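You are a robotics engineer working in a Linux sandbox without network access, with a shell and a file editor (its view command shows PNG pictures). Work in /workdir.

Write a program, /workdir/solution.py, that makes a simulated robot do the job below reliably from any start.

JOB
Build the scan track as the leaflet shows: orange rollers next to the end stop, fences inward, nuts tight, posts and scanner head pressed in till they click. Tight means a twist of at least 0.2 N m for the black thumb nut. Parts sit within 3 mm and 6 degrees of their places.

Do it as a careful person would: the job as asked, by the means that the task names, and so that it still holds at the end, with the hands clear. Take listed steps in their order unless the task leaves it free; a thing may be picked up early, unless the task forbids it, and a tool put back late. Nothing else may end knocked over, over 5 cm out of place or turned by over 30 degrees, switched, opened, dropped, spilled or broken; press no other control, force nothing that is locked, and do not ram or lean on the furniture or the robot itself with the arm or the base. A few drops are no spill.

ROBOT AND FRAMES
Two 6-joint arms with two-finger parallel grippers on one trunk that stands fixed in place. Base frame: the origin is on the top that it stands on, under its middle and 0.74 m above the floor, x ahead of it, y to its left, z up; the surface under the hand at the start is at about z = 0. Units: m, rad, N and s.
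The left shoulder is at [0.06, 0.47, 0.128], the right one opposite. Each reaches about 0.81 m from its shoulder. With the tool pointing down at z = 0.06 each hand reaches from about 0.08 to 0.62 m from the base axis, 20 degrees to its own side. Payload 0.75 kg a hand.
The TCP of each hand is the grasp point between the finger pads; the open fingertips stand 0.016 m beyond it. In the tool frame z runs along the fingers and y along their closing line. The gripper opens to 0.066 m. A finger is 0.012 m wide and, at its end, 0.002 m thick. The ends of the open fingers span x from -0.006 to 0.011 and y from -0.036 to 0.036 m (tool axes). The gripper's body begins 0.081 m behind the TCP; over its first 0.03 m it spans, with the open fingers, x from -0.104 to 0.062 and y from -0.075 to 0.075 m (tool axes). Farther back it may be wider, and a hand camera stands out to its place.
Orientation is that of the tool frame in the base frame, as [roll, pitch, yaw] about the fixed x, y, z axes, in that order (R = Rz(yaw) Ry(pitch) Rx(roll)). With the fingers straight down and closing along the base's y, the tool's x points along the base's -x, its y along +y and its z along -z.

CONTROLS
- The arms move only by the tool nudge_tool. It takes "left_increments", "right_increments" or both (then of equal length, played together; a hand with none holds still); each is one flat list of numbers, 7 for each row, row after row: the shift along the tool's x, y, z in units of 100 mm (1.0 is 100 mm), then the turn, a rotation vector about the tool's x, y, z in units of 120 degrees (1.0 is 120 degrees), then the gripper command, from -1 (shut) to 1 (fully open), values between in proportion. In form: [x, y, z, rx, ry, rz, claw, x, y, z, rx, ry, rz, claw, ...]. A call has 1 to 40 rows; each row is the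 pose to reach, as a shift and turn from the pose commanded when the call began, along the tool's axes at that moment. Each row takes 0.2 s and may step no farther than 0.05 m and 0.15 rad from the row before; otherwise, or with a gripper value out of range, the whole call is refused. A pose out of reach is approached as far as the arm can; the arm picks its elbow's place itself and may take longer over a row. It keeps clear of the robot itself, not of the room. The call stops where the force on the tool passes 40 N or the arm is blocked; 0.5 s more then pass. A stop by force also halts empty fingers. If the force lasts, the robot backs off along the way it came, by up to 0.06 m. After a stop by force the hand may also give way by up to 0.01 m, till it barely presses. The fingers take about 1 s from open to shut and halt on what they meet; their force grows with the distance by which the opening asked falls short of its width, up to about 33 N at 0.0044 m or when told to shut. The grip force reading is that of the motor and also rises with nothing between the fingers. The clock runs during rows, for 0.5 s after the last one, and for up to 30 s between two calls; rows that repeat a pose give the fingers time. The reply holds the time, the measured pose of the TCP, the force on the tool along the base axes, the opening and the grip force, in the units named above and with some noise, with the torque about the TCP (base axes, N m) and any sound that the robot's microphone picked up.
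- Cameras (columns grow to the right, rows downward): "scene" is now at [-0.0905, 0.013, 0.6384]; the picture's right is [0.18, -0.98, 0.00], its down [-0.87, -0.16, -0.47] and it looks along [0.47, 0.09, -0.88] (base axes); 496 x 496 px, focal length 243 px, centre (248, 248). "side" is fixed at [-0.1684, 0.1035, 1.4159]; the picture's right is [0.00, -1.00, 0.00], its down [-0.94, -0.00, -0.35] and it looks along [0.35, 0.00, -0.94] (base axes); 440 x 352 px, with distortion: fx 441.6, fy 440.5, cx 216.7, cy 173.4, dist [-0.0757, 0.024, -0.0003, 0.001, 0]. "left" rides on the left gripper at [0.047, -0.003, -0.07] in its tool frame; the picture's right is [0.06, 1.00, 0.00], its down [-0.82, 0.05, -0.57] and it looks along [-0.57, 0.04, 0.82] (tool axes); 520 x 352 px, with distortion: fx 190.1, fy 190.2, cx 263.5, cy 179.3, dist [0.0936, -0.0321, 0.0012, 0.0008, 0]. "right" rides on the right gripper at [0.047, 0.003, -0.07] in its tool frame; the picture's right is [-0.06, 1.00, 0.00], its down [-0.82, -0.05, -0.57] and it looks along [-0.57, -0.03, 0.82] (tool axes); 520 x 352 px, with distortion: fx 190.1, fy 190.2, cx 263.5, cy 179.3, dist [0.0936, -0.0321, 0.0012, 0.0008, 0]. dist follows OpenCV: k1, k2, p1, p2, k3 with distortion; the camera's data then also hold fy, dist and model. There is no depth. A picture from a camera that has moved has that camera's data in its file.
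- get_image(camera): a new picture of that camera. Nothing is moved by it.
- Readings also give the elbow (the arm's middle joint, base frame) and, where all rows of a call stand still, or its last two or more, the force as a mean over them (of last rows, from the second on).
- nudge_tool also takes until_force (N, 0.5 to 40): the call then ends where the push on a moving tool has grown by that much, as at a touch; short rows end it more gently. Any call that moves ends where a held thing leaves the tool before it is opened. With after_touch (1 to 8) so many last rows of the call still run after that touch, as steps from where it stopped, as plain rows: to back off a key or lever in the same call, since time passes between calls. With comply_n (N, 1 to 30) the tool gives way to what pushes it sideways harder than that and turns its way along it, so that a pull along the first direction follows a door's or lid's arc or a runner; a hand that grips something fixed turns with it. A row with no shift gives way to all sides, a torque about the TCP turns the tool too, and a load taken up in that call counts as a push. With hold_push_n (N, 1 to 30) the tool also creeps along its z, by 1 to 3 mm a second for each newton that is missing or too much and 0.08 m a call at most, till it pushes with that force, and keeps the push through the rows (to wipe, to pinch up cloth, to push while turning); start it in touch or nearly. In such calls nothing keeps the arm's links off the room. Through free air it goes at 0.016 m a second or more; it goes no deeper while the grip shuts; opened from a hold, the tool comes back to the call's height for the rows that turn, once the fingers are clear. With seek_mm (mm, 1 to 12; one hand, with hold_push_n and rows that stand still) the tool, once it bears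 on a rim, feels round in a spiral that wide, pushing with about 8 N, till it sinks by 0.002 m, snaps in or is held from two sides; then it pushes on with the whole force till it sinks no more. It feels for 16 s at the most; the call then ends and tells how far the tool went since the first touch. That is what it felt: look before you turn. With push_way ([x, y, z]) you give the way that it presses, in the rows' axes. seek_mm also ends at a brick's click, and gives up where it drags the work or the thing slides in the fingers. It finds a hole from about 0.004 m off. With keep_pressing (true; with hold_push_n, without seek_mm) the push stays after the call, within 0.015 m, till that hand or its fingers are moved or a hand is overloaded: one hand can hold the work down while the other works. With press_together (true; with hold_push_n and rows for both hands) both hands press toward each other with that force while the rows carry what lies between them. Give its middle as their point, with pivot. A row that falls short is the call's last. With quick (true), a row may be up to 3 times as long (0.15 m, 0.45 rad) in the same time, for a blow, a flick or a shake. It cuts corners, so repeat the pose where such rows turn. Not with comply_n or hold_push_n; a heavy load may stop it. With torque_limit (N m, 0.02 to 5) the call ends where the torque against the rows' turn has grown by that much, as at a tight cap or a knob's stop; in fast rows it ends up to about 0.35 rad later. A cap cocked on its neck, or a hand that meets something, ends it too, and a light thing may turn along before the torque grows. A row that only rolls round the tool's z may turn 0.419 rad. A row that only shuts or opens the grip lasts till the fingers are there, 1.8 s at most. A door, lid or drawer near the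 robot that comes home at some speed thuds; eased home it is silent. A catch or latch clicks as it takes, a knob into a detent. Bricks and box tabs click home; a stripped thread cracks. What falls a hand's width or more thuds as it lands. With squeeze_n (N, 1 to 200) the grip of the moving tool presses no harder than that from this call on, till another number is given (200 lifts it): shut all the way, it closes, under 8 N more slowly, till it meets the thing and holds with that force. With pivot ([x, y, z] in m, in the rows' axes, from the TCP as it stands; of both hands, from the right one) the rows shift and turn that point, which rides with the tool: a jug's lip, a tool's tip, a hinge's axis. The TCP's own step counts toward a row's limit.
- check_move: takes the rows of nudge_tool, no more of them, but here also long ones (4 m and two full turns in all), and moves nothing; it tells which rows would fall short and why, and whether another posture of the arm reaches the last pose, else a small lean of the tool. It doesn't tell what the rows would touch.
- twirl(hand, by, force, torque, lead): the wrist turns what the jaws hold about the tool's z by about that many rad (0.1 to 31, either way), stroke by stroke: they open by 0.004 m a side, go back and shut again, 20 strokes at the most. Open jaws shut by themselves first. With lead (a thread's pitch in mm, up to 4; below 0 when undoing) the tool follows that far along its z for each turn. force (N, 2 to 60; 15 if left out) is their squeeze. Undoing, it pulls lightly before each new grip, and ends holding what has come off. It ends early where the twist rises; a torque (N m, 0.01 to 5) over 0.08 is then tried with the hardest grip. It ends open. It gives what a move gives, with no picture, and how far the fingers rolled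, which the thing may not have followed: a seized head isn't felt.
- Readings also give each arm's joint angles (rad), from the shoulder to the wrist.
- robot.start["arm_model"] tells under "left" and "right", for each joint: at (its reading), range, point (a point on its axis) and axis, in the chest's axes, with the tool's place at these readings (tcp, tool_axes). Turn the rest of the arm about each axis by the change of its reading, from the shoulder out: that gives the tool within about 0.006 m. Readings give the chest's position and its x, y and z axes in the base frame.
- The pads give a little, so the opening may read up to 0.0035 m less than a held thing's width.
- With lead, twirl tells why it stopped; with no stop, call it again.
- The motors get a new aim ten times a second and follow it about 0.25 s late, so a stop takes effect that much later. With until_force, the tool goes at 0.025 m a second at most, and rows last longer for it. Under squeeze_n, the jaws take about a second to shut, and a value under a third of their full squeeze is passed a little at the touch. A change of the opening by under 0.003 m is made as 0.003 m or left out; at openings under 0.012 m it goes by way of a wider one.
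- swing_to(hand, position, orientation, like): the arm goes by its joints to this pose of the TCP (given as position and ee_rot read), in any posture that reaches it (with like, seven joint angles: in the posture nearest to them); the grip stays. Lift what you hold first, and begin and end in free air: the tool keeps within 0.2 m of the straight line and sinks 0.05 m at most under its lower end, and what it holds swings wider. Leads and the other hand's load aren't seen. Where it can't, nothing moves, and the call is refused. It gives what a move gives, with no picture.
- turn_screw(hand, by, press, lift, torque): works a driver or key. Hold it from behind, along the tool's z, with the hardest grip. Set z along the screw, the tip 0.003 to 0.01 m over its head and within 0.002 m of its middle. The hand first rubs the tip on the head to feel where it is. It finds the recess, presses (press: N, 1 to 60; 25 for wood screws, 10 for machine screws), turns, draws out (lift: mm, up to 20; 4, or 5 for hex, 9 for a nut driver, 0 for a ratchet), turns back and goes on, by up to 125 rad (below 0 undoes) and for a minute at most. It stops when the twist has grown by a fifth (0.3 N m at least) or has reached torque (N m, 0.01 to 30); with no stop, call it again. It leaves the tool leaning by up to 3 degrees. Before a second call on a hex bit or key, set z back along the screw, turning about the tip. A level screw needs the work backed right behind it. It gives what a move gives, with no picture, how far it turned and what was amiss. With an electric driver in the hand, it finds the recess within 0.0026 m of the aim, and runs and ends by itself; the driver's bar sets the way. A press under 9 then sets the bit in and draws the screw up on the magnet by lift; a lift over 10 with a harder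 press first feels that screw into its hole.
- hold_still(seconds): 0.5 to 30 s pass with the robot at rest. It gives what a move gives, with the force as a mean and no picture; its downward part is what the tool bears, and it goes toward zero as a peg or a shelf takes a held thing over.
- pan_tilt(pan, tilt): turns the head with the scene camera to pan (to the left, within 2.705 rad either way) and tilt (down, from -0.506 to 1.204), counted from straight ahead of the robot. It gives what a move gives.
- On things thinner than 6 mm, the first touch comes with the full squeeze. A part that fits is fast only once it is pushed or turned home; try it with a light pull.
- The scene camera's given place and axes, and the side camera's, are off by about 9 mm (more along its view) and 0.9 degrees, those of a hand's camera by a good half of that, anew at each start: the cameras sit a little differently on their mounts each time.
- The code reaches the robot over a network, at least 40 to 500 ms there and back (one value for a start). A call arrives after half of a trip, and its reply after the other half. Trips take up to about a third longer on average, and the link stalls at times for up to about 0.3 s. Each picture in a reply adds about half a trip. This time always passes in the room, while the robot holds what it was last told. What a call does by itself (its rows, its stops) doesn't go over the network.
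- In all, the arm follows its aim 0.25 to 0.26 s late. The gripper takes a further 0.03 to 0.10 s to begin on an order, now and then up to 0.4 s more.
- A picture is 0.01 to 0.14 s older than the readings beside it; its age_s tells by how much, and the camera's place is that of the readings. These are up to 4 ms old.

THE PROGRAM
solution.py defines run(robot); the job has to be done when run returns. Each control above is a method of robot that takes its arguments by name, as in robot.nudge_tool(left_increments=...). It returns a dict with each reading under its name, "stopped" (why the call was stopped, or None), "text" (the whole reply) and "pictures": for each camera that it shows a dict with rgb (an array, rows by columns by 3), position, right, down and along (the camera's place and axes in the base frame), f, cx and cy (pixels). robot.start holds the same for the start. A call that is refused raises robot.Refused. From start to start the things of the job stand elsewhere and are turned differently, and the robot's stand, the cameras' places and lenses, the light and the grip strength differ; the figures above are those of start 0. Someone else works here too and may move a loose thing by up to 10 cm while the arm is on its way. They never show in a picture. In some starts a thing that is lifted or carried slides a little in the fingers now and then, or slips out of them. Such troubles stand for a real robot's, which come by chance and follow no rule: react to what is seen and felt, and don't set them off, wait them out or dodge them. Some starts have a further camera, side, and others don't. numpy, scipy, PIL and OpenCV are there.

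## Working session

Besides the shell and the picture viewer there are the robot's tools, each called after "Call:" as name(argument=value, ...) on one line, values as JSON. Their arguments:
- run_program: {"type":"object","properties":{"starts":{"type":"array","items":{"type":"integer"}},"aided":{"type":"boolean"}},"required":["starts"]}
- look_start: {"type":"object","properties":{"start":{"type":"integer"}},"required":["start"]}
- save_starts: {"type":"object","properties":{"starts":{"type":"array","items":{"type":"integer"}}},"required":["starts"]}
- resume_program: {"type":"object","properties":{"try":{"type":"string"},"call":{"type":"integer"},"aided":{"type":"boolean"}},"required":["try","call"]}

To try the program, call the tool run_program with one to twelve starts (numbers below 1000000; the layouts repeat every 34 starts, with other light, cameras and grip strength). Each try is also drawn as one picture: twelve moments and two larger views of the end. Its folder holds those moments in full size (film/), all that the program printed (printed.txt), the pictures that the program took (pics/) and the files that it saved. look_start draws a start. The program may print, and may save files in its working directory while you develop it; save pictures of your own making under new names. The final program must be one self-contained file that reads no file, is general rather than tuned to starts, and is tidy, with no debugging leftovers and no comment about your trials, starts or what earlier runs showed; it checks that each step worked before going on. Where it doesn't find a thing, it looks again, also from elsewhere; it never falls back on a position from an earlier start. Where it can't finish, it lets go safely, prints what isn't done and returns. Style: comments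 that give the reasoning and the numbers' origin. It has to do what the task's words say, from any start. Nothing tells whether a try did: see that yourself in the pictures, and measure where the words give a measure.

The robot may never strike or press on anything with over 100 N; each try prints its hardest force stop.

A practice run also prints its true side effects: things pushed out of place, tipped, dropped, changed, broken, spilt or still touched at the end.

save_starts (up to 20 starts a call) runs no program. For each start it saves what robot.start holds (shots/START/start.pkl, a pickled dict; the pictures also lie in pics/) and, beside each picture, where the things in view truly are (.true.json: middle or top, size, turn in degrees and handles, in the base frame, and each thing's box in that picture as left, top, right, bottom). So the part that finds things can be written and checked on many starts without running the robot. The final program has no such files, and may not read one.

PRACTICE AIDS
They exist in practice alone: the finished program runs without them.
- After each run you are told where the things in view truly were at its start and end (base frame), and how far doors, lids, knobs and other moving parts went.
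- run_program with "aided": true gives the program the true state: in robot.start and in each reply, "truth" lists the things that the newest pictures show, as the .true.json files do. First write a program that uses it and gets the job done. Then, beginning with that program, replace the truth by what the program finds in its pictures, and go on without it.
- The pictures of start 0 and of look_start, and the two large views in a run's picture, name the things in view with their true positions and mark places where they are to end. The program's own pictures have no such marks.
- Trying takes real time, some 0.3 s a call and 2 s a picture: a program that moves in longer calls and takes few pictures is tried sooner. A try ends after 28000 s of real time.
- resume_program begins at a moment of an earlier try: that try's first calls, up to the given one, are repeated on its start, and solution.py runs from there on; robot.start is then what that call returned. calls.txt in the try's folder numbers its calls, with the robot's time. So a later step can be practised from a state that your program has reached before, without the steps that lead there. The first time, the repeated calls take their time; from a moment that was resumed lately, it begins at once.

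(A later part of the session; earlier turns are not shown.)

```bash
cd /workdir; grep -v "^#[0-9]*   fit frame.*n [5-9][0-9][0-9]$" runs/010_start0/dev.log | sed -n '/CHECKPOINT/,$p' | cut -c1-190 | awk 'NR<=42 || /RESULT|END|STOP|TEXT/' ; echo; sed -n '/CHECKPOINT rail/,$p' runs/010_start2/dev.log | cut -c1-190 | head -50
```

```text
#44 CHECKPOINT steel roller real 88 s
#44 PLAN steel roller left cost 0.0 final True (545.9 449.0 29.3|yaw 90.4 tilt 179.1) (198.4 206.8 38.9|yaw 90.1 tilt 180.0)
#46   fit steel roller (550.9 438.4 19.2|yaw -90.1 tilt 1.1) moved [-1.3 5.1 -3.9|0.0 0.2 -0.6] sd [0.1 0.1 0.4|0.7 0.3 0.1] score 0.47 col 0.90 n 205
#48   pick 30 [-0.47 -0.75 -2.42] [ 2.1 -1.   0.1]
#49   pick 10 [ 0.59 -0.75 -0.31] [0.9 0.4 1.5]
#50   pick 0 [-0.23 -0.71 -0.05] [0.6 0.5 1.5]
#51   closed 26.700000000000003 32.9 [-0.5 -0.4 0.9|0.4 -0.3 -0.2] [0.5 0.  3.8]
#52   lifted 26.700000000000003 [-1.4  0.2 -3.2]
#54   fit steel roller (201.3 191.4 72.8|yaw -90.2 tilt 1.8) moved [-0.1 0.2 0.9|0.0 -0.4 -0.1] sd [0.0 0.0 0.2|1.0 0.2 0.1] score 0.58 col 0.32 n 238
#54   fit frame (231.6 195.0 0.4|yaw -179.9 tilt 0.0) moved [-0.2 -0.1 0.5|-0.0 0.0 0.0] sd [0.1 0.1 0.1|0.1 0.0 0.1] score 0.44 col 0.42 n 279
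#55   over 20 [-1.36 -1.33  2.63] [-1.3 -1.4 -2.6|-0.4 -0.4 0.2]
#56   over 15 [-0.07 -0.6   1.47] [-0.6 -0.0 -1.5|-0.1 0.0 0.2]
#57   down 10.0 [0.2  0.05 9.15] [-0.2 -0.6 -0.9]
#58   down 5.3 [ 0.05 -0.27  5.64] [ 0.  -0.6  0.8]
#59   down 0.7 [ 0.46 -0.81  0.32] [ 0.3 -0.8  2.6]
#60   down -4.0 [ 0.52 -0.94 -0.17] [-1.2  3.5 17. ]
#65   fit steel roller (198.7 194.5 33.3|yaw -89.8 tilt 0.7) moved [0.4 0.3 0.0|-0.0 0.6 0.1] sd [0.1 0.1 0.5|1.5 0.4 0.1] score 0.58 col 0.64 n 208
#65 RESULT steel roller left -0.2 [0.4 0.3 0.0|-0.0 0.6 0.1]
#65 CHECKPOINT steel roller real 114 s
#65 PLAN steel roller left cost 0.0 final True (499.9 448.6 29.9|yaw 90.4 tilt 179.1) (246.4 207.0 39.4|yaw 90.1 tilt 179.9)
#67   fit steel roller (503.3 438.4 19.3|yaw -90.1 tilt 0.9) moved [-1.7 3.4 -4.4|0.0 0.1 -0.5] sd [0.1 0.1 0.4|0.7 0.3 0.1] score 0.65 col 0.83 n 203
#69   pick 30 [-0.68  1.41 -3.52] [ 3.7 -0.3 -0.8]
#70   pick 10 [ 0.52  0.09 -0.51] [-0.4  0.2  1.8]
#71   pick 0 [ 0.51 -1.33  0.81] [ 0.3 -0.7  1.1]
#72   closed 26.700000000000003 32.8 [-1.3 0.5 -0.6|-0.3 -0.3 0.1] [ 0.1 -0.5  5.4]
#73   lifted 26.700000000000003 [ 0.2  1.  -3.4]
#75   fit steel roller (249.9 195.8 69.7|yaw -89.8 tilt 0.9) moved [-0.9 0.3 -0.4|0.0 0.3 0.2] sd [0.0 0.0 0.2|1.0 0.2 0.1] score 0.61 col 0.33 n 234
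#75   fit frame (231.3 195.2 0.3|yaw -179.9 tilt 0.2) moved [0.1 -0.1 -0.0|-0.0 -0.1 0.0] sd [0.1 0.1 0.1|0.1 0.0 0.0] score 0.48 col 0.37 n 317
#76   over 20 [0.69 1.33 0.61] [1.4 0.6 -0.6|-0.2 -0.2 -0.3]
#79   over 15 [0.73 1.02 1.79] [1.0 0.7 -1.8|-0.0 -0.1 0.2]
#80   down 10.0 [-0.14 -2.13 10.24] [1.2 0.6 0. ]
#81   down 5.3 [ 0.79 -1.91  5.65] [-0.3 -0.5  1.1]
#82   down 0.7 [ 0.66 -1.45  0.94] [ 0.  -0.5  0.8]
#83   down -4.0 [ 0.45 -1.47  0.04] [-3.4  1.3 14.1]
#88   fit steel roller (247.1 193.4 32.7|yaw -90.0 tilt 0.2) moved [1.7 0.6 -0.7|-0.0 -0.0 -0.1] sd [0.1 0.1 0.6|1.5 0.5 0.1] score 0.55 col 0.58 n 194
#88 RESULT steel roller left 0.0 [1.7 0.6 -0.7|-0.0 -0.0 -0.1]
#88 CHECKPOINT steel roller real 139 s
#88 PLAN steel roller left cost 0.0 final True (361.9 447.5 31.7|yaw 90.4 tilt 179.1) (294.5 207.1 39.4|yaw 90.1 tilt 179.8)
#90   fit steel roller (365.2 442.5 22.5|yaw -90.0 tilt 0.8) moved [-6.9 3.3 -3.2|0.0 -0.7 -0.4] sd [0.1 0.1 0.5|0.7 0.5 0.1] score 0.49 col 0.75 n 172
#91   pick 30 [ 0.84 -0.1   0.29] [0.9 0.1 2.1]
#92   pick 10 [ 0.74 -0.17  0.64] [ 0.2 -1.3  2.2]
#93   pick 0 [-0.93 -0.24 -0.89] [ 1.  -0.4  1.5]
#109 RESULT steel roller left 0.1 [-0.6 -0.4 -1.5|0.0 -1.0 0.1]
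#129 RESULT steel roller left 0.1 [-0.4 0.4 -0.3|-0.0 0.1 0.1]
#150 RESULT steel roller left -0.3 [1.1 1.0 -0.5|-0.0 -0.2 -0.1]
#173 RESULT orange roller left -0.3 [-0.3 -0.4 0.6|0.0 0.8 -0.0]
#196 RESULT orange roller left 0.3 [-0.5 0.2 -0.2|0.0 -0.9 0.2]
#224 RESULT end stop left -0.1 [0.1 -0.1 0.7|-0.3 -0.0 -0.1]
#249 RESULT rail left 0.8 [-1.8 0.5 2.1|-0.1 -0.0 0.0]
#271 RESULT rail left 1.6 [-1.3 -0.3 3.2|-0.2 0.3 0.0]
#271 END real 365 s

#218 CHECKPOINT rail real 306 s
#218 PLAN rail right cost 1.3 final True (524.1 -102.8 25.6|yaw -90.1 tilt 169.9) (263.9 -42.4 66.4|yaw -98.1 tilt 170.0)
#220   fit rail (519.6 -83.6 -2.7|yaw -90.2 tilt 1.4) moved [0.9 4.5 -2.4|1.1 -1.0 -0.1] sd [1.7 0.1 0.9|0.4 0.4 0.1] score 0.52 col 0.88 n 337
#222   pick 30 [-1.51 -1.72 -8.37] [-0.1  0.4 -2. ]
#223   pick 10 [0.25 0.78 1.32] [-0.8  0.2  1. ]
#224   pick 0 [-0.14  0.57  1.41] [-0.1  0.3  1.2]
#225   closed 5.6 24.1 [-0.3 0.5 0.1|-0.1 -0.2 0.0] [-5.3 -4.2  1.7]
#226   lifted 5.6 [ 0.6 -0.2 -4.1]
#228   fit rail (258.1 -19.0 82.9|yaw -97.7 tilt 1.7) moved [0.3 -0.3 -1.6|-0.1 0.4 0.4] sd [1.2 0.2 0.6|0.4 0.3 0.1] score 0.43 col 0.72 n 210
#228   fit frame (331.0 -47.3 -0.6|yaw -97.9 tilt 0.2) moved [0.4 0.4 -0.8|0.0 0.0 0.2] sd [0.1 0.2 0.2|0.1 0.1 0.1] score 0.57 col 0.18 n 227
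#229   over 24 [0.48 0.52 1.82] [-0.8 -0.4 -1.6|-0.0 -0.2 0.1]
#230   over 19 [ 0.61 -0.39  0.54] [0.1 -0.6 -0.7|0.1 0.2 0.1]
#231   down 14.0 [-0.11  0.58 13.53] [ 0.5 -0.6 -0.2]
#232   down 8.0 [-0.08  0.25  7.6 ] [ 0.6  0.  -0.7]
#233   down 2.0 [0.25 0.34 2.5 ] [0.5 0.8 1. ]
#234   down -4.0 [0.93 1.3  1.23] [-2.1 -4.1 10.1]
#239   fit frame (331.3 -47.0 -0.8|yaw -98.0 tilt 0.2) moved [-0.3 0.2 -0.3|0.0 -0.0 -0.0] sd [0.1 0.2 0.2|0.1 0.1 0.1] score 0.52 col 0.18 n 257
#239   fit rail (258.3 -22.4 42.0|yaw -98.1 tilt 0.4) moved [0.8 0.2 2.6|0.6 -0.1 -0.2] sd [1.5 0.2 1.2|0.5 0.5 0.1] score 0.60 col 0.88 n 317
#239 RESULT rail left 1.2 [0.8 0.2 2.6|0.6 -0.1 -0.2]
#239 CHECKPOINT rail real 333 s
#239 PLAN rail right cost 17.5 final False (569.1 -56.7 25.9|yaw 95.1 tilt 153.2) (141.0 -155.0 26.0|yaw -90.0 tilt 155.0)
#241   fit rail (565.6 -38.3 -1.9|yaw -89.6 tilt 1.0) moved [1.6 5.0 -1.9|1.0 0.4 -0.1] sd [0.5 0.1 0.9|0.4 0.3 0.1] score 0.58 col 0.85 n 396
#242   pick 30 [ 0.5   0.3  -1.92] [-3.4 -3.7  1.2]
#243   pick 10 [-0.57 -0.3  -2.61] [-5.7 -4.3 -0.2]
#245   pick 0 [1.05 1.2  0.96] [0.  0.3 1. ]
#246   closed 5.6 24.2 [4.3 1.5 -1.5|-0.3 0.7 0.1] [-2.5 -2.   1.6]
#247   lifted 5.6 [ 1.6  0.5 -4.3]
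#248 STOPPED nudge_tool stopped in row 7 (right hand): the held thing left the tool; the commanded pose is now the measured one
#248 TEXT nudge_tool heard: thud | stopped in row 7 (right hand): the held thing left the tool; the commanded pose is now the measured one
#248 Traceback (most recent call last):
  File "solution.py", line 1583, in run
    globals().get('experiment', _run)(robot)
    ~~~~~~~~~~~~~~~~~~~~~~~~~~~~~~~~~^^^^^^^
  File "solution.py", line 1460, in run
    job.build(STEPS[:4])
    ~~~~~~~~~^^^^^^^^^^^
  File "solution.py", line 1452, in build
    self.fit(loose[np.argmin([move.cost if move else np.inf for move in moves])], seat)
    ~~~~~~~~^^^^^^^^^^^^^^^^^^^^^^^^^^^^^^^^^^^^^^^^^^^^^^^^^^^^^^^^^^^^^^^^^^^^^^^^^^^
  File "solution.py", line 1425, in fit
    goal, tool = self.sight_seat(part, move)
                 ~~~~~~~~~~~~~~~^^^^^^^^^^^^
  File "solution.py", line 1388, in sight_seat
    self.bench.travel(arm, arm.solve(raised(move.goal @ move.drop, lift_from(kind, move.carrier)))[0])
    ~~~~~~~~~~~~~~~~~^^^^^^^^^^^^^^^^^^^^^^^^^^^^^^^^^^^^^^^^^^^^^^^^^^^^^^^^^^^^^^^^^^^^^^^^^^^^^^^^^
  File "solution.py", line 1049, in travel
    arm.sweep(self.route(arm, goal))
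    ~~~~~~~~~^^^^^^^^^^^^^^^^^^^^^^^
  File "solution.py", line 260, in sweep
    raise Trouble(f"the {self.hand} arm was stopped on its way: {self.reply['stopped']}")
```

```bash
cd /workdir; wc -l src/*.py dev/*.py; cat build.py
```

```text
    97 src/00_geometry.py
   199 src/10_arm.py
   316 src/20_vision.py
   253 src/30_kit.py
   189 src/40_bench.py
   133 src/45_plan.py
   141 src/50_survey.py
   133 src/60_job.py
   126 src/90_dev.py
    30 dev/base0.py
    21 dev/col.py
    16 dev/e_cal.py
    65 dev/exp8.py
    42 dev/f1.py
    11 dev/f2.py
    32 dev/fr1.py
    12 dev/fr2.py
    16 dev/fr3.py
    65 dev/h.py
     5 dev/k1.py
    31 dev/k2.py
    13 dev/k3.py
    18 dev/k4.py
     8 dev/k5.py
    26 dev/k6.py
    32 dev/kin0.py
    17 dev/lay.py
    16 dev/m1.py
    59 dev/m2.py
     9 dev/m3.py
     5 dev/t1.py
    22 dev/t2.py
    22 dev/t3.py
     9 dev/t4.py
    11 dev/t5.py
     8 dev/t_c.py
    27 dev/t_det.py
    37 dev/t_plan.py
   167 dev/vis0.py
  2439 total
#!/usr/bin/env python3
"""build.py [final | extra dev files...]: concatenates src/[0-8]*.py (+ dev hooks) into solution.py"""
import sys,glob
parts=sorted(glob.glob('/workdir/src/[0-8]*.py'))
if sys.argv[1:]!=['final']: parts+=['/workdir/src/90_dev.py']+sys.argv[1:]
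text=''.join(open(p).read() for p in parts)
compile(text,'solution.py','exec')
open('/workdir/solution.py','w').write(text)
print(len(text.splitlines()),'lines')
```

```bash
cd /workdir; cat src/00_geometry.py src/10_arm.py
```

```text
"""Builds the scan track in the leaflet's order.

The arms' readings are some degrees off, while the parts have about a millimetre of play. So both
arms are first calibrated on pictures of the track frame. Each part is then found by its colour,
measured by fitting its edges in a close picture, measured again in the fingers, lowered into its
seat in small felt steps, and checked in one more picture.

Lengths are in mm and angles in rad; a pose is a 4x4 matrix, or a stack of them.
"""
import itertools

import cv2
import numpy as np
from scipy.optimize import least_squares
from scipy.spatial import ConvexHull
from scipy.spatial.transform import Rotation

X, Y, Z = 0, 1, 2
DEG = np.pi / 180
UP = np.array([0.0, 0.0, 1.0])


class Trouble(Exception):
    """A step that did not work out."""


# ---------------------------------------------------------------------------------- geometry

def turn(axis, angle):
    angle = np.asarray(angle, float)
    pose = np.tile(np.eye(4), angle.shape + (1, 1))
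    i, j = (axis + 1) % 3, (axis + 2) % 3
    pose[..., i, i] = pose[..., j, j] = np.cos(angle)
    pose[..., j, i] = np.sin(angle)
    pose[..., i, j] = -np.sin(angle)
    return pose


def shift(x=0.0, y=0.0, z=0.0):
    x, y, z = np.broadcast_arrays(x, y, z)
    pose = np.tile(np.eye(4), x.shape + (1, 1))
    pose[..., :3, 3] = np.stack([x, y, z], -1)
    return pose


def invert(pose):
    return np.linalg.inv(pose)


def apply(pose, points):
    return points @ np.swapaxes(pose[..., :3, :3], -1, -2) + pose[..., None, :3, 3]


def from_step(step):
    """The pose of a step: a shift and a rotation vector, six numbers."""
    step = np.asarray(step, float)
    pose = shift(step[..., 0], step[..., 1], step[..., 2])
    pose[..., :3, :3] = Rotation.from_rotvec(step[..., 3:]).as_matrix()
    return pose


def step_between(start, end):
    """The step from one pose to another, along the axes of the first."""
    pose = invert(start) @ end
    return np.concatenate([pose[..., :3, 3], Rotation.from_matrix(pose[..., :3, :3]).as_rotvec()], -1)


def norm(vectors):
    return np.linalg.norm(vectors, axis=-1)


def apart(first, second):
    return norm(first[..., :3, 3] - second[..., :3, 3])


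def raised(pose, height):
    return shift(z=height) @ pose


def doubt(pose, side, height, yaw, tilt):
    """Covariance of a step from the pose, given deviations about the room's axes (mm, degrees)."""
    axes = np.kron(np.eye(2), pose[:3, :3].T)
    return axes @ np.diag(np.square([side, side, height, tilt * DEG, tilt * DEG, yaw * DEG])) @ axes.T


def lattice(*axes):
    return np.array(list(itertools.product(*axes)), float)


def spread(low, high, pitch):
    """Evenly spaced values from low to high, no more than about a pitch apart."""
    count = int(round((high - low) / pitch)) + 1
    return np.linspace(low, high, count) if count > 1 else np.array([(low + high) / 2])


# The tool with its fingers down, closing along y; the hand's camera is on the tool's +x side.
DOWN = turn(Y, np.pi)


# -------------------------------------------------------------------------------------- arms

# The chain of the arm model in the start readings: each joint's offset from the last, and its axis.
CHAIN = (((0, 0, 0), Z), ((0, 0, 0), Y), ((59.55, 0, 300), Y), ((0, 0, 300), Z), ((0, 0, 0), Y), ((0, 0, 0), Z))
WRIST_TO_TCP = 199.7
UPPER_ARM, FOREARM = np.hypot(59.55, 300), 300.0
STRAIGHT_ELBOW = np.arctan2(59.55, 300)
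# Inside the joints' ranges, and off the two singular postures (straight elbow, straight wrist).
LOWEST_JOINTS = np.array([-2.2, -1.2, STRAIGHT_ELBOW + 0.24, -1.7, 0.3, -2.9])
HIGHEST_JOINTS = np.array([2.2, 1.17, 2.75, 1.7, 2.14, 2.9])
OPEN = 66.0
# How far an arm differs from its model, as deviations: joint zeros, the foot's shift and tilt,
# and the camera's seat. They follow from the errors that the robot's description states.
ARM_DOUBT = np.array([3 * DEG] * 6 + [5.0] * 3 + [0.5 * DEG] * 2 + [5.0] * 3 + [0.4 * DEG] * 3)


def link_poses(foot, joints):
    """The pose after each joint, and last that of the tool."""
    poses = [foot]
    for index, (offset, axis) in enumerate(CHAIN):
        poses.append(poses[-1] @ shift(*offset) @ turn(axis, joints[..., index]))
    return poses[1:] + [poses[-1] @ shift(z=WRIST_TO_TCP)]


def solve_joints(foot, tool):
    """The joints for a tool pose, elbow up. Out of reach, the elbow comes out straight."""
    axes = np.tensordot(invert(foot)[:3], tool, (1, -2))       # the tool's axes and place, seen from the foot
    wrist = axes[..., 3] - WRIST_TO_TCP * axes[..., 2]
    waist, out, up = np.arctan2(wrist[1], wrist[0]), np.hypot(wrist[0], wrist[1]), wrist[2]
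    bend = np.arccos(np.clip((out ** 2 + up ** 2 - UPPER_ARM ** 2 - FOREARM ** 2) / (2 * UPPER_ARM * FOREARM), -1, 1))
    lean = np.arctan2(out, up) - np.arctan2(FOREARM * np.sin(bend), UPPER_ARM + FOREARM * np.cos(bend))
    # Undo the waist's turn and the forearm's slope; what is left is the wrist's.
    cos, sin = np.cos(waist)[..., None], np.sin(waist)[..., None]
    ahead, y = cos * axes[0] + sin * axes[1], cos * axes[1] - sin * axes[0]
    cos, sin = np.cos(lean + bend)[..., None], np.sin(lean + bend)[..., None]
    x, z = cos * ahead - sin * axes[2], sin * ahead + cos * axes[2]
    return np.stack([waist, lean - STRAIGHT_ELBOW, bend + STRAIGHT_ELBOW, np.arctan2(y[..., 2], x[..., 2]),
                     np.arccos(np.clip(z[..., 2], -1, 1)), np.arctan2(z[..., 1], -z[..., 0])], -1)


def camera_pose(data):
    left, _, right = np.linalg.svd(np.array([data["right"], data["down"], data["along"]]).T)
    pose = shift(*(1000 * np.array(data["position"])))
    pose[:3, :3] = left @ right
    return pose


class Arm:
    """One arm. "Joints" are always as the motors read them; "tool" and "camera" are true poses."""

    def __init__(self, robot, hand):
        self.robot, self.hand = robot, hand
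        self.side = 1 if hand == "left" else -1
        chest = np.array(robot.start["chest position"])
        self.foot = shift(*(1000 * (chest + robot.start["arm_model"][hand]["point"][1])))
        self.error = np.zeros(len(ARM_DOUBT))
        self.read(robot.start)
        self.mount = invert(self.read_pose) @ camera_pose(robot.start["pictures"][hand])
        self.aim = self.joints.copy()       # the commanded joints, from which rows are counted
        self.aim_known = False
        self.opening = OPEN                 # the commanded opening
        # How far the aim must lead each joint to move it backward or forward, against friction
        # and sag. These are first guesses from the stated sag; every fine move refines them.
        self.lead = np.array([[-0.3, -1.3, -1.1, -0.3, -0.2, -0.3], [0.3, -0.2, -0.1, 0.3, 0.2, 0.3]]) * DEG
        # Waist turned outward and hand high: clear of the work, the other arm and the head's view.
        self.parking = np.array([0.3 * self.side, -0.2, 1.75, 0.0, 1.6, 0.0])

    def read(self, reply):
        self.reply = reply
        self.read_pose = shift(*(1000 * np.array(reply[self.hand + "_position"])))
        self.read_pose[:3, :3] = Rotation.from_euler("xyz", reply[self.hand + "_ee_rot"]).as_matrix()
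        self.joints = solve_joints(self.foot, self.read_pose)
        self.gap = 1000 * reply[self.hand + "_finger_gap"]
        self.force = np.array(reply[self.hand + "_contact_force"])

    def true_foot(self, error):
        return self.foot @ from_step(np.r_[error[6:11], 0])

    def links(self, joints, error=None):
        error = self.error if error is None else error
        return link_poses(self.true_foot(error), joints + error[:6])

    def tool(self, joints=None):
        return self.links(self.joints if joints is None else joints)[-1]

    @property
    def pose(self):
        return self.tool()

    def camera(self, joints=None, error=None):
        error = self.error if error is None else error
        return self.links(self.joints if joints is None else joints, error)[-1] @ self.mount @ from_step(error[11:])

    def solve(self, tool):
        """The joints that put the tool at a pose, and whether they are allowed."""
        true = solve_joints(self.true_foot(self.error), tool)
        joints = true - self.error[:6]
        allowed = ((joints >= LOWEST_JOINTS) & (joints <= HIGHEST_JOINTS)).all(-1)
        return joints, allowed & (true[..., 2] > STRAIGHT_ELBOW + 0.1)

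    def solve_leaning(self, tool):
        """The joints for the TCP's place, with the tool leant toward the shoulder as far as need be."""
        way = tool[:3, 3] - self.foot[:3, 3]
        pivot = shift(*tool[:3, 3]) @ turn(Z, np.arctan2(way[1], way[0]))
        joints, allowed = self.solve(pivot @ turn(Y, -np.arange(60) * DEG) @ invert(pivot) @ tool)
        return joints[allowed.argmax()] if allowed.any() else None

    def jacobian(self):
        poses = self.links(self.joints)
        axes = np.array([pose[:3, axis] for pose, (_, axis) in zip(poses, CHAIN)])
        levers = poses[-1][:3, 3] - np.array([pose[:3, 3] for pose in poses[:-1]])
        return np.hstack([np.cross(axes, levers), axes]).T

    def play(self, aims, rest=1, pace=1.0, **options):
        """Command the joints through these aims and rest there for some rows; False if it was stopped."""
        rows = []
        for start, end in zip([self.aim] + list(aims), aims):
            for count in itertools.count(1):
                joints = np.linspace(start, end, count + 1)
                tools = link_poses(self.foot, joints)[-1]
                steps = step_between(tools[:-1], tools[1:])
                # A row may step 50 mm and 0.15 rad.
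                if norm(steps[:, :3]).max() < 47 * pace and norm(steps[:, 3:]).max() < 0.145 * pace:
                    break
            rows.extend(joints[1:])
        rows.extend([rows[-1]] * rest)
        for first in range(0, len(rows), 40):
            joints = np.array([self.aim] + rows[first:first + 40])
            tools = link_poses(self.foot, joints)[-1]
            steps = step_between(tools[0], tools[1:]) / np.repeat([100, 120 * DEG], 3)
            increments = np.c_[steps, np.full(len(steps), 2 * self.opening / OPEN - 1)]
            self.read(self.robot.nudge_tool(**{self.hand + "_increments": increments.ravel().tolist()}, **options))
            self.aim = joints[-1]
            if self.reply["stopped"]:
                self.lose_aim()
                return False
        return True

    def lose_aim(self):
        """After a stop or one of the robot's own skills, the command lies about where the tool is."""
        self.aim, self.aim_known = self.joints.copy(), False

    def fix_aim(self):
        """In free air, make the commanded pose known again: only swing_to takes an absolute one."""
        if not self.aim_known:
            aim = np.clip(self.joints + self.lead.mean(0), LOWEST_JOINTS, HIGHEST_JOINTS)
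            tool = link_poses(self.foot, aim)[-1]
            like = np.insert(aim * [-self.side, 1, 1, -self.side, 1, -self.side], 2, 0)
            try:
                self.read(self.robot.swing_to(
                    hand=self.hand, position=(tool[:3, 3] / 1000).tolist(),
                    orientation=Rotation.from_matrix(tool[:3, :3]).as_euler("xyz").tolist(), like=like.tolist()))
            except self.robot.Refused:
                return
            self.aim, self.aim_known = aim, not self.reply["stopped"]

    def sweep(self, path):
        """A coarse move through free air."""
        # Each corner is given twice, or the arm would cut it.
        if not self.play(np.repeat(path, 2, 0) + self.lead.mean(0), 0):
            raise Trouble(f"the {self.hand} arm was stopped on its way: {self.reply['stopped']}")

    def glide(self, tool, learn=True, rest=1, **options):
        """A fine, straight move. The aim leads each joint by its friction; False if it was stopped."""
        start = self.tool()
        way = step_between(start, tool)
        count = int(max(norm(way[:3]) / 12, norm(way[3:]) / 0.05)) + 1
        path, _ = self.solve(start @ from_step(np.linspace(0, 1, count + 1)[1:, None] * way))
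        if np.abs(path[-1] - self.joints).max() > 1.0 or apart(self.tool(path[-1]), tool) > 3:
            raise Trouble(f"the {self.hand} arm cannot reach on in a straight line")
        travel = path[-1] - self.joints
        forward, each = (travel > 0).astype(int), np.arange(6)
        moving = np.abs(travel) > 0.06 * DEG      # less than this the motors do not resolve
        lead = np.where(moving, self.lead[forward, each], np.clip(self.aim - self.joints, *self.lead))
        if not self.play(list(path + lead), rest, **options):
            return False
        if learn:
            short = np.clip(np.where(moving, path[-1] - self.joints, 0), -DEG, DEG)
            self.lead[forward, each] += 0.7 * short
            self.lead[1 - forward, each] += 0.3 * short
            self.lead.sort(0)
        return True

    def settle(self, tool, point=(0, 0, 0), within=0.8, tries=4):
        """Glide to a pose until a point that rides on the tool is over its place; gives the miss."""
        point = np.array([point], float)
        for _ in range(tries):
            if not self.glide(tool):
                raise Trouble(f"the {self.hand} hand met something: {self.reply['stopped']}")
            miss = (apply(self.tool(), point) - apply(tool, point))[0]
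            if norm(miss[:2]) < within and abs(miss[2]) < 2 * within:
                break
        return miss

    def set_fingers(self, opening, **options):
        self.opening = float(np.clip(opening, 0, OPEN))
        return self.play([self.aim], rest=1, **options)
```

```bash
cd /workdir; cat src/20_vision.py
```

```text
# ------------------------------------------------------------------------------------ vision

# Hue (degrees), its tolerance, and the least and most saturation of each colour, in the plane of
# log(red / green) and log(blue / green) with the grey table as zero. Measured on the parts.
HUES = {"blue": (152, 25, 0.25, 2.0), "orange": (-52, 14, 0.75, 3.0), "red": (-5, 20, 0.5, 3.0),
        "yellow": (-81, 12, 0.7, 4.0), "wood": (-53, 22, 0.2, 0.75), "green": (-138, 30, 0.3, 3.0)}


def ramp(values, low, high):
    return np.clip((values - low) / (high - low), 0, 1)


class Picture:
    """A picture with its camera's true pose, the table's grey in it, and a mask of what the robot hides."""

    def __init__(self, data, pose, grey=None):
        self.rgb = np.asarray(data["rgb"])[..., :3]
        self.size = np.array(self.rgb.shape[1::-1])
        self.pose, self.grey = pose, grey
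        self.focus = np.array([data["f"], data.get("fy", data["f"])])
        self.centre = np.array([data["cx"], data["cy"]])
        self.lens = np.array(data.get("dist", np.zeros(5)), float)
        self.hidden = np.zeros(self.rgb.shape[:2], bool)
        # The square root evens out the grain, so that edges on dark parts count as well.
        self.smooth = cv2.GaussianBlur(np.sqrt(255 * self.rgb.astype(np.float32)), (0, 0), 0.7)
        self.maps = {}

    def pixels(self, local):
        """Where points given in the camera's frame show (OpenCV's lens model)."""
        depth = np.maximum(local[..., 2], 1.0)
        x, y = local[..., 0] / depth, local[..., 1] / depth
        square = np.minimum(x * x + y * y, 3.0)
        k1, k2, p1, p2 = self.lens[:4]
        gain = 1 + k1 * square + k2 * square * square
        return np.stack([x * gain + 2 * p1 * x * y + p2 * (square + 2 * x * x),
                         y * gain + 2 * p2 * x * y + p1 * (square + 2 * y * y)], -1) * self.focus + self.centre

    def project(self, pose, points):
        return self.pixels(apply(invert(self.pose) @ pose, points))

    def on_level(self, pixels, height):
        """The points at a height that show at these pixels."""
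        rays = np.c_[(pixels - self.centre) / self.focus, np.ones(len(pixels))] * 100
        for _ in range(8):
            rays[:, :2] += (pixels - self.pixels(rays)) / self.focus * 90
        rays = rays @ self.pose[:3, :3].T
        return self.pose[:3, 3] + rays * ((height - self.pose[2, 3]) / np.minimum(rays[:, 2], -1e-6))[:, None]

    def index(self, pixels):
        """Rows and columns of pixels, and which of them are in view."""
        whole = np.rint(np.clip(pixels, -9, 9999)).astype(np.int32)
        seen = ((whole > 2) & (whole < self.size - 3)).all(-1)
        whole[~seen] = 0
        return whole[..., 1], whole[..., 0], seen & ~self.hidden[whole[..., 1], whole[..., 0]]

    def hide(self, pose, solids, margin):
        """Mask the convex hull of each set of points."""
        mask = np.zeros(self.hidden.shape, np.uint8)
        for points in solids:
            outline = np.clip(self.project(pose, points), -3000, 3000).astype(np.int32)
            cv2.fillConvexPoly(mask, cv2.convexHull(outline), 1)
        self.hidden |= cv2.dilate(mask, cv2.getStructuringElement(cv2.MORPH_ELLIPSE, (2 * margin + 1,) * 2)) > 0

    def table_grey(self):
        """The table's colour: it is the commonest bright, unsaturated one in front of the robot."""
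        rows, columns, seen = self.index(self.project(np.eye(4), lattice(range(50, 550, 10), range(-400, 400, 10), [0])))
        if seen.sum() < 200:
            rows, columns, seen = *np.nonzero(~self.hidden), slice(None)
        colours = self.rgb[rows[seen], columns[seen]] + 4.0
        colours = colours[np.ptp(np.log(colours), axis=1) < 0.45]
        return np.median(colours[colours.sum(1) >= np.median(colours.sum(1))], 0)

    def colour(self, name):
        """How well each pixel has a colour, from 0 to 1."""
        if name not in self.maps:
            logs = np.log((cv2.GaussianBlur(self.rgb.astype(np.float32), (0, 0), 0.5) + 4) / self.grey)
            red, blue, light = logs[..., 0] - logs[..., 1], logs[..., 2] - logs[..., 1], logs.mean(2)
            saturation = np.hypot(red, blue)
            plain = ramp(saturation, 0.3, 0.18)
            if name in HUES:
                hue, tolerance, least, most = HUES[name]
                off = np.abs((np.arctan2(blue, red) / DEG - hue + 180) % 360 - 180)
                match = (ramp(off, 1.4 * tolerance, 0.7 * tolerance) * ramp(saturation, 0.7 * least, 1.2 * least)
                         * ramp(saturation, 1.2 * most, 0.8 * most))
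            else:
                # Light varies over the table, so brightness is taken against the neighbourhood's.
                around = cv2.medianBlur(np.clip(128 + 60 * light, 0, 255).astype(np.uint8), 41)
                light = light - np.maximum((around - 128.0) / 60, -0.35)
                rough = cv2.blur(norm(np.stack(np.gradient(cv2.GaussianBlur(light, (0, 0), 0.8)), -1)), (3, 3))
                match = plain * {"black": ramp(light, -0.45, -0.8), "white": ramp(light, -0.05, 0.2),
                                 "steel": ramp(rough, 0.015, 0.05) * ramp(light, -1.2, -0.8),
                                 "table": ramp(light, -0.5, -0.35) * ramp(rough, 0.06, 0.04)}[name]
            self.maps[name] = match.astype(np.float32)
        return self.maps[name]

    def edge_map(self, reach):
        """For eight directions, how clearly an edge across that direction runs within some pixels."""
        if reach not in self.maps:
            across = cv2.Sobel(self.smooth, cv2.CV_32F, 1, 0) / 8
            down = cv2.Sobel(self.smooth, cv2.CV_32F, 0, 1) / 8
            xx, xy, yy = (across * across).sum(2), (across * down).sum(2), (down * down).sum(2)
            strength, direction = (xx + yy) / (xx + yy + 36), 0.5 * np.arctan2(2 * xy, xx - yy)
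            disc = cv2.getStructuringElement(cv2.MORPH_ELLIPSE, (2 * reach - 1,) * 2)
            self.maps[reach] = np.array([
                cv2.GaussianBlur(cv2.dilate(strength * np.cos(direction - np.float32(k * np.pi / 8)) ** 8, disc),
                                 (0, 0), 0.7 * reach) for k in range(8)])
        return self.maps[reach]

    def edges_along(self, pixels, normals, reach):
        """Offsets and clarity of the four strongest edges on a short line through each pixel."""
        offsets = np.arange(-reach - 1, reach + 1.01, 0.5)
        profile = 0
        for beside in (-1, 0, 1):
            line = (pixels + beside * normals[:, ::-1] * [-1, 1])[:, None] + offsets[:, None] * normals[:, None]
            profile += cv2.remap(self.smooth, line.astype(np.float32), None, cv2.INTER_LINEAR,
                                 borderMode=cv2.BORDER_REPLICATE) / 3
        slope = norm(profile[:, 2:] - profile[:, :-2])
        before, here, after = slope[:, :-2], slope[:, 1:-1], slope[:, 2:]
        peaks = np.where((here > before) & (here >= after) & (here > 2), here / (here + 8), 0)
        places = offsets[2:-2] + 0.25 * (before - after) / np.minimum(before - 2 * here + after, -1e-6)
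        best = np.argsort(-peaks, 1)[:, :4]
        return np.take_along_axis(places, best, 1), np.take_along_axis(peaks, best, 1)


class Shape:
    """A rigid thing: edges to look for, convex solids that hide edges, and rounded boxes to keep clear of."""

    def __init__(self):
        self.lines, self.rings, self.rods, self.solids, self.blocks = [], [], [], [], []

    def line(self, *corners):
        corners = np.array(corners, float)
        self.lines += list(zip(corners[:-1], corners[1:]))

    def ring(self, centre, radius, axis=Z):
        self.rings.append((np.array(centre, float), radius, axis))

    def solid(self, corners):
        self.solids.append(np.unique(np.round(ConvexHull(corners).equations, 5), axis=0))

    def block(self, low, high, radius=0.0):
        low, high = np.minimum(low, high), np.maximum(low, high)
        self.blocks.append(((low + high) / 2, np.maximum((high - low) / 2 - radius, 0), radius))

    def box(self, low, high):
        corners = lattice(*zip(low, high))
        self.lines += [(a, b) for a, b in itertools.combinations(corners, 2) if (a != b).sum() == 1]
        self.solid(corners)
        self.block(low, high)

    def rod(self, start, radius, length, axis=Z, rims=(0, 1)):
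        start, (along, u, v) = np.array(start, float), np.roll(np.eye(3), -axis, 0)
        self.rods.append((start, radius, length, along))
        for end in rims:
            self.ring(start + end * length * along, radius, axis)
        rim = start + radius * 0.99 * np.array([np.cos(a) * u + np.sin(a) * v for a in np.arange(16) * np.pi / 8])
        self.solid(np.r_[rim, rim + length * along])
        self.block(start - radius * (u + v), start + radius * (u + v) + length * along, min(radius, length / 2))

    def edge_points(self, eye, pitch):
        """Points on the edges and on the rods' outlines as seen from the eye, with their directions."""
        lines, points, directions = list(self.lines), [], []
        for start, radius, length, along in self.rods:
            toward = eye - start - along * (along @ (eye - start))
            near = min(radius / max(norm(toward), 1e-6), 0.999)
            toward /= max(norm(toward), 1e-6)
            for side in (1, -1):
                foot = start + radius * (near * toward + side * np.sqrt(1 - near ** 2) * np.cross(along, toward))
                lines.append((foot, foot + length * along))
        for start, end in lines:
            count = max(1, int(norm(end - start) / pitch))
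            points.append(np.linspace(start, end, count + 2)[1:-1])
            directions.append(np.tile((end - start) / norm(end - start), (count, 1)))
        for centre, radius, axis in self.rings:
            _, u, v = np.roll(np.eye(3), -axis, 0)
            angles = np.linspace(0, 2 * np.pi, max(8, int(8 * radius / pitch)), endpoint=False)[:, None]
            points.append(centre + radius * (np.cos(angles) * u + np.sin(angles) * v))
            directions.append(np.cos(angles) * v - np.sin(angles) * u)
        return np.concatenate(points), np.concatenate(directions)

    def hides(self, eye, points):
        hidden = np.zeros(len(points), bool)
        for planes in self.solids:
            closing = (points - eye) @ planes[:, :3].T + 1e-9
            crossing = -(planes[:, :3] @ eye + planes[:, 3] + 0.2) / closing
            hidden |= np.where(closing < 0, crossing, 0).max(1) < np.minimum(np.where(closing > 0, crossing, 1).min(1), 1)
        return hidden


class Outline:
    """The edge points of a shape that a picture should show, given the other things that may hide them."""

    def __init__(self, picture, shape, pose, others=()):
        eye = (invert(pose) @ picture.pose)[:3, 3]
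        points, directions = shape.edge_points(eye, max(1.2, 2.5 * norm(eye) / picture.focus[0]))
        local = apply(invert(picture.pose) @ pose, points)
        pixels = picture.pixels(local)
        tangents = picture.project(pose, points + 0.1 * directions) - pixels
        end_on = norm(tangents) * local[:, 2] < 0.03 * picture.focus[0]
        keep = np.flatnonzero(picture.index(pixels)[2] & (local[:, 2] > 20) & ~end_on)
        keep = keep[~shape.hides(eye, points[keep])]
        for other, place in others:
            keep = keep[~other.hides((invert(place) @ picture.pose)[:3, 3], apply(invert(place) @ pose, points[keep]))]
        self.points, self.pixels = points[keep], pixels[keep]
        self.normals = tangents[keep, ::-1] * [-1, 1] / norm(tangents[keep])[:, None]


class Fit:
    """A fitted pose, its score (the edges' mean clarity) and the information that the edges gave."""

    def __init__(self, pose, score=0.0, information=np.zeros((6, 6)), count=0):
        self.pose, self.score, self.information, self.count = pose, score, information, count


def fit_edges(picture, shape, pose, prior, covariance, others=()):
    """Pull a shape's edges onto the picture's by robust least squares, held by what was known before."""
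    stiffness = np.linalg.inv(covariance)
    for reach, width in ((6, 2.5), (4, 1.4), (3, 0.9)):
        outline = Outline(picture, shape, pose, others)
        if len(outline.points) < 10:
            return Fit(pose)
        places, clarity = picture.edges_along(outline.pixels, outline.normals, reach)
        each = np.arange(len(places))
        for _ in range(4):
            pixels = picture.project(pose, outline.points)
            misses = ((pixels - outline.pixels) * outline.normals).sum(1)[:, None] - places
            weights = clarity / (1 + (misses / width) ** 2) ** 2
            miss, weight = misses[each, weights.argmax(1)], weights.max(1)
            slopes = np.stack([((picture.project(pose, outline.points + 0.01 * axis) - pixels) * outline.normals).sum(1)
                               for axis in np.eye(3)], 1) / 0.01
            slopes = np.c_[slopes, np.cross(outline.points, slopes)]
            # Neighbouring points share their errors, so each counts as good to only 1 px.
            information = slopes.T @ (slopes * weight[:, None])
            pull = slopes.T @ (weight * miss) + stiffness @ step_between(prior, pose)
            pose = pose @ from_step(-np.linalg.solve(information + stiffness, pull))
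    return Fit(pose, weight.mean(), information, len(weight))


def scatter(covariance, count):
    return np.random.default_rng(count).multivariate_normal(np.zeros(6), covariance, count, method="eigh")


def colour_score(picture, kind, poses):
    """How well poses put a thing's coloured points on their colours, and its surroundings off them."""
    total = 0
    for colour, weight, points in kind.patches:
        rows, columns, seen = picture.index(picture.project(poses, points))
        # Points out of view count as undecided.
        total += weight * np.where(seen, picture.colour(colour)[rows, columns], 0.3).mean(-1)
    return total


def measure(picture, kind, prior, covariance, others=()):
    """The best pose near a prior one: a random search that narrows down, then edge fits of its winners."""
    outline = Outline(picture, kind.shape, prior, others)
    if len(outline.points) < 10:
        return Fit(prior)
    some = np.linspace(0, len(outline.points) - 1, min(200, len(outline.points))).astype(int)
    points = outline.points[some]
    directions = np.rint(np.arctan2(*outline.normals[some].T[::-1]) * 8 / np.pi).astype(int) % 8
    blur = norm(picture.project(prior @ from_step(scatter(covariance, 40)), points) - outline.pixels[some]).mean()
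    steps = scatter(covariance, int(np.clip(300 * blur, 400, 8000)))
    for reach, narrowing in ((4, 0.25), (4, 0.15), (2, 0.08), (1, 0))[(0 if blur > 6 else 2):]:
        poses = prior @ from_step(steps)
        rows, columns, seen = picture.index(picture.project(poses, points))
        score = np.where(seen, picture.edge_map(reach)[directions, rows, columns], 0.2).mean(1)
        score += 0.3 * colour_score(picture, kind, poses)
        score -= 0.003 * (steps @ np.linalg.inv(covariance) * steps).sum(1)
        winners = steps[np.argsort(-score)[:30]]
        steps = np.repeat(winners, 25, 0) + narrowing * scatter(covariance, 750)
    starts = [prior] + list(prior @ from_step(winners[[0, 1, 10]]))
    fits = [fit_edges(picture, kind.shape, pose, prior, covariance, others) for pose in starts]
    return max(fits, key=lambda fit: fit.score + 0.3 * colour_score(picture, kind, fit.pose))


def detect(picture, kind, count, allowed, others=()):
    """Up to count things of a kind that rest on the table where allowed(points) holds, best first."""
    colour, _, anchors = kind.patches[0]
    pixels = np.argwhere((picture.colour(colour) > 0.5) & ~picture.hidden)[:, ::-1].astype(float)
    random, guesses = np.random.default_rng(0), []
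    for rest in kind.rests:
        # Each guess puts some point of that colour on some pixel of that colour.
        chosen = apply(rest, anchors)
        seeds = picture.on_level(pixels, chosen[:, 2].mean())
        seeds = seeds[allowed(seeds)]
        if len(seeds):
            draws = int(np.clip(40 * len(seeds), 2000, 30000))
            seeds, chosen = seeds[random.integers(len(seeds), size=draws)], chosen[random.integers(len(chosen), size=draws)]
            guesses.append(shift(seeds[:, 0], seeds[:, 1]) @ turn(Z, random.uniform(-1, 1, draws) * kind.most_turned)
                           @ shift(-chosen[:, 0], -chosen[:, 1]) @ rest)
    if not guesses:
        return []
    guesses = np.concatenate(guesses)
    scores = np.concatenate([colour_score(picture, kind, some) for some in np.array_split(guesses, 10)])
    found = []
    for _ in range(count + 4):
        if scores.max() < 0.2:
            break
        pose = guesses[scores.argmax()]
        for side, yaw in ((8, 6), (4, 3), (2, 1)):
            near = pose @ from_step(scatter(doubt(pose, side, 0, yaw, 0), 400))
            pose = near[colour_score(picture, kind, near).argmax()]
        scores[kind.overlap(guesses[scores.argmax()], guesses) | kind.overlap(pose, guesses)] = 0
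        # Colour alone does not tell a thing's two ends apart.
        ends = [pose, shift(*pose[:3, 3]) @ turn(Z, np.pi) @ shift(*-pose[:3, 3]) @ pose][:1 + kind.has_ends]
        fit = max((measure(picture, kind, end, doubt(end, 5, 2, 2, 0.7), others) for end in ends), key=lambda f: f.score)
        fit.score *= max(colour_score(picture, kind, fit.pose), 0)
        if fit.score > kind.least_found and allowed(fit.pose[None, :3, 3])[0]:
            found.append(fit)
    kept = []
    for fit in sorted(found, key=lambda f: -f.score):
        if not any(kind.overlap(fit.pose, other.pose) for other in kept):
            kept.append(fit)
    return kept[:count]
```

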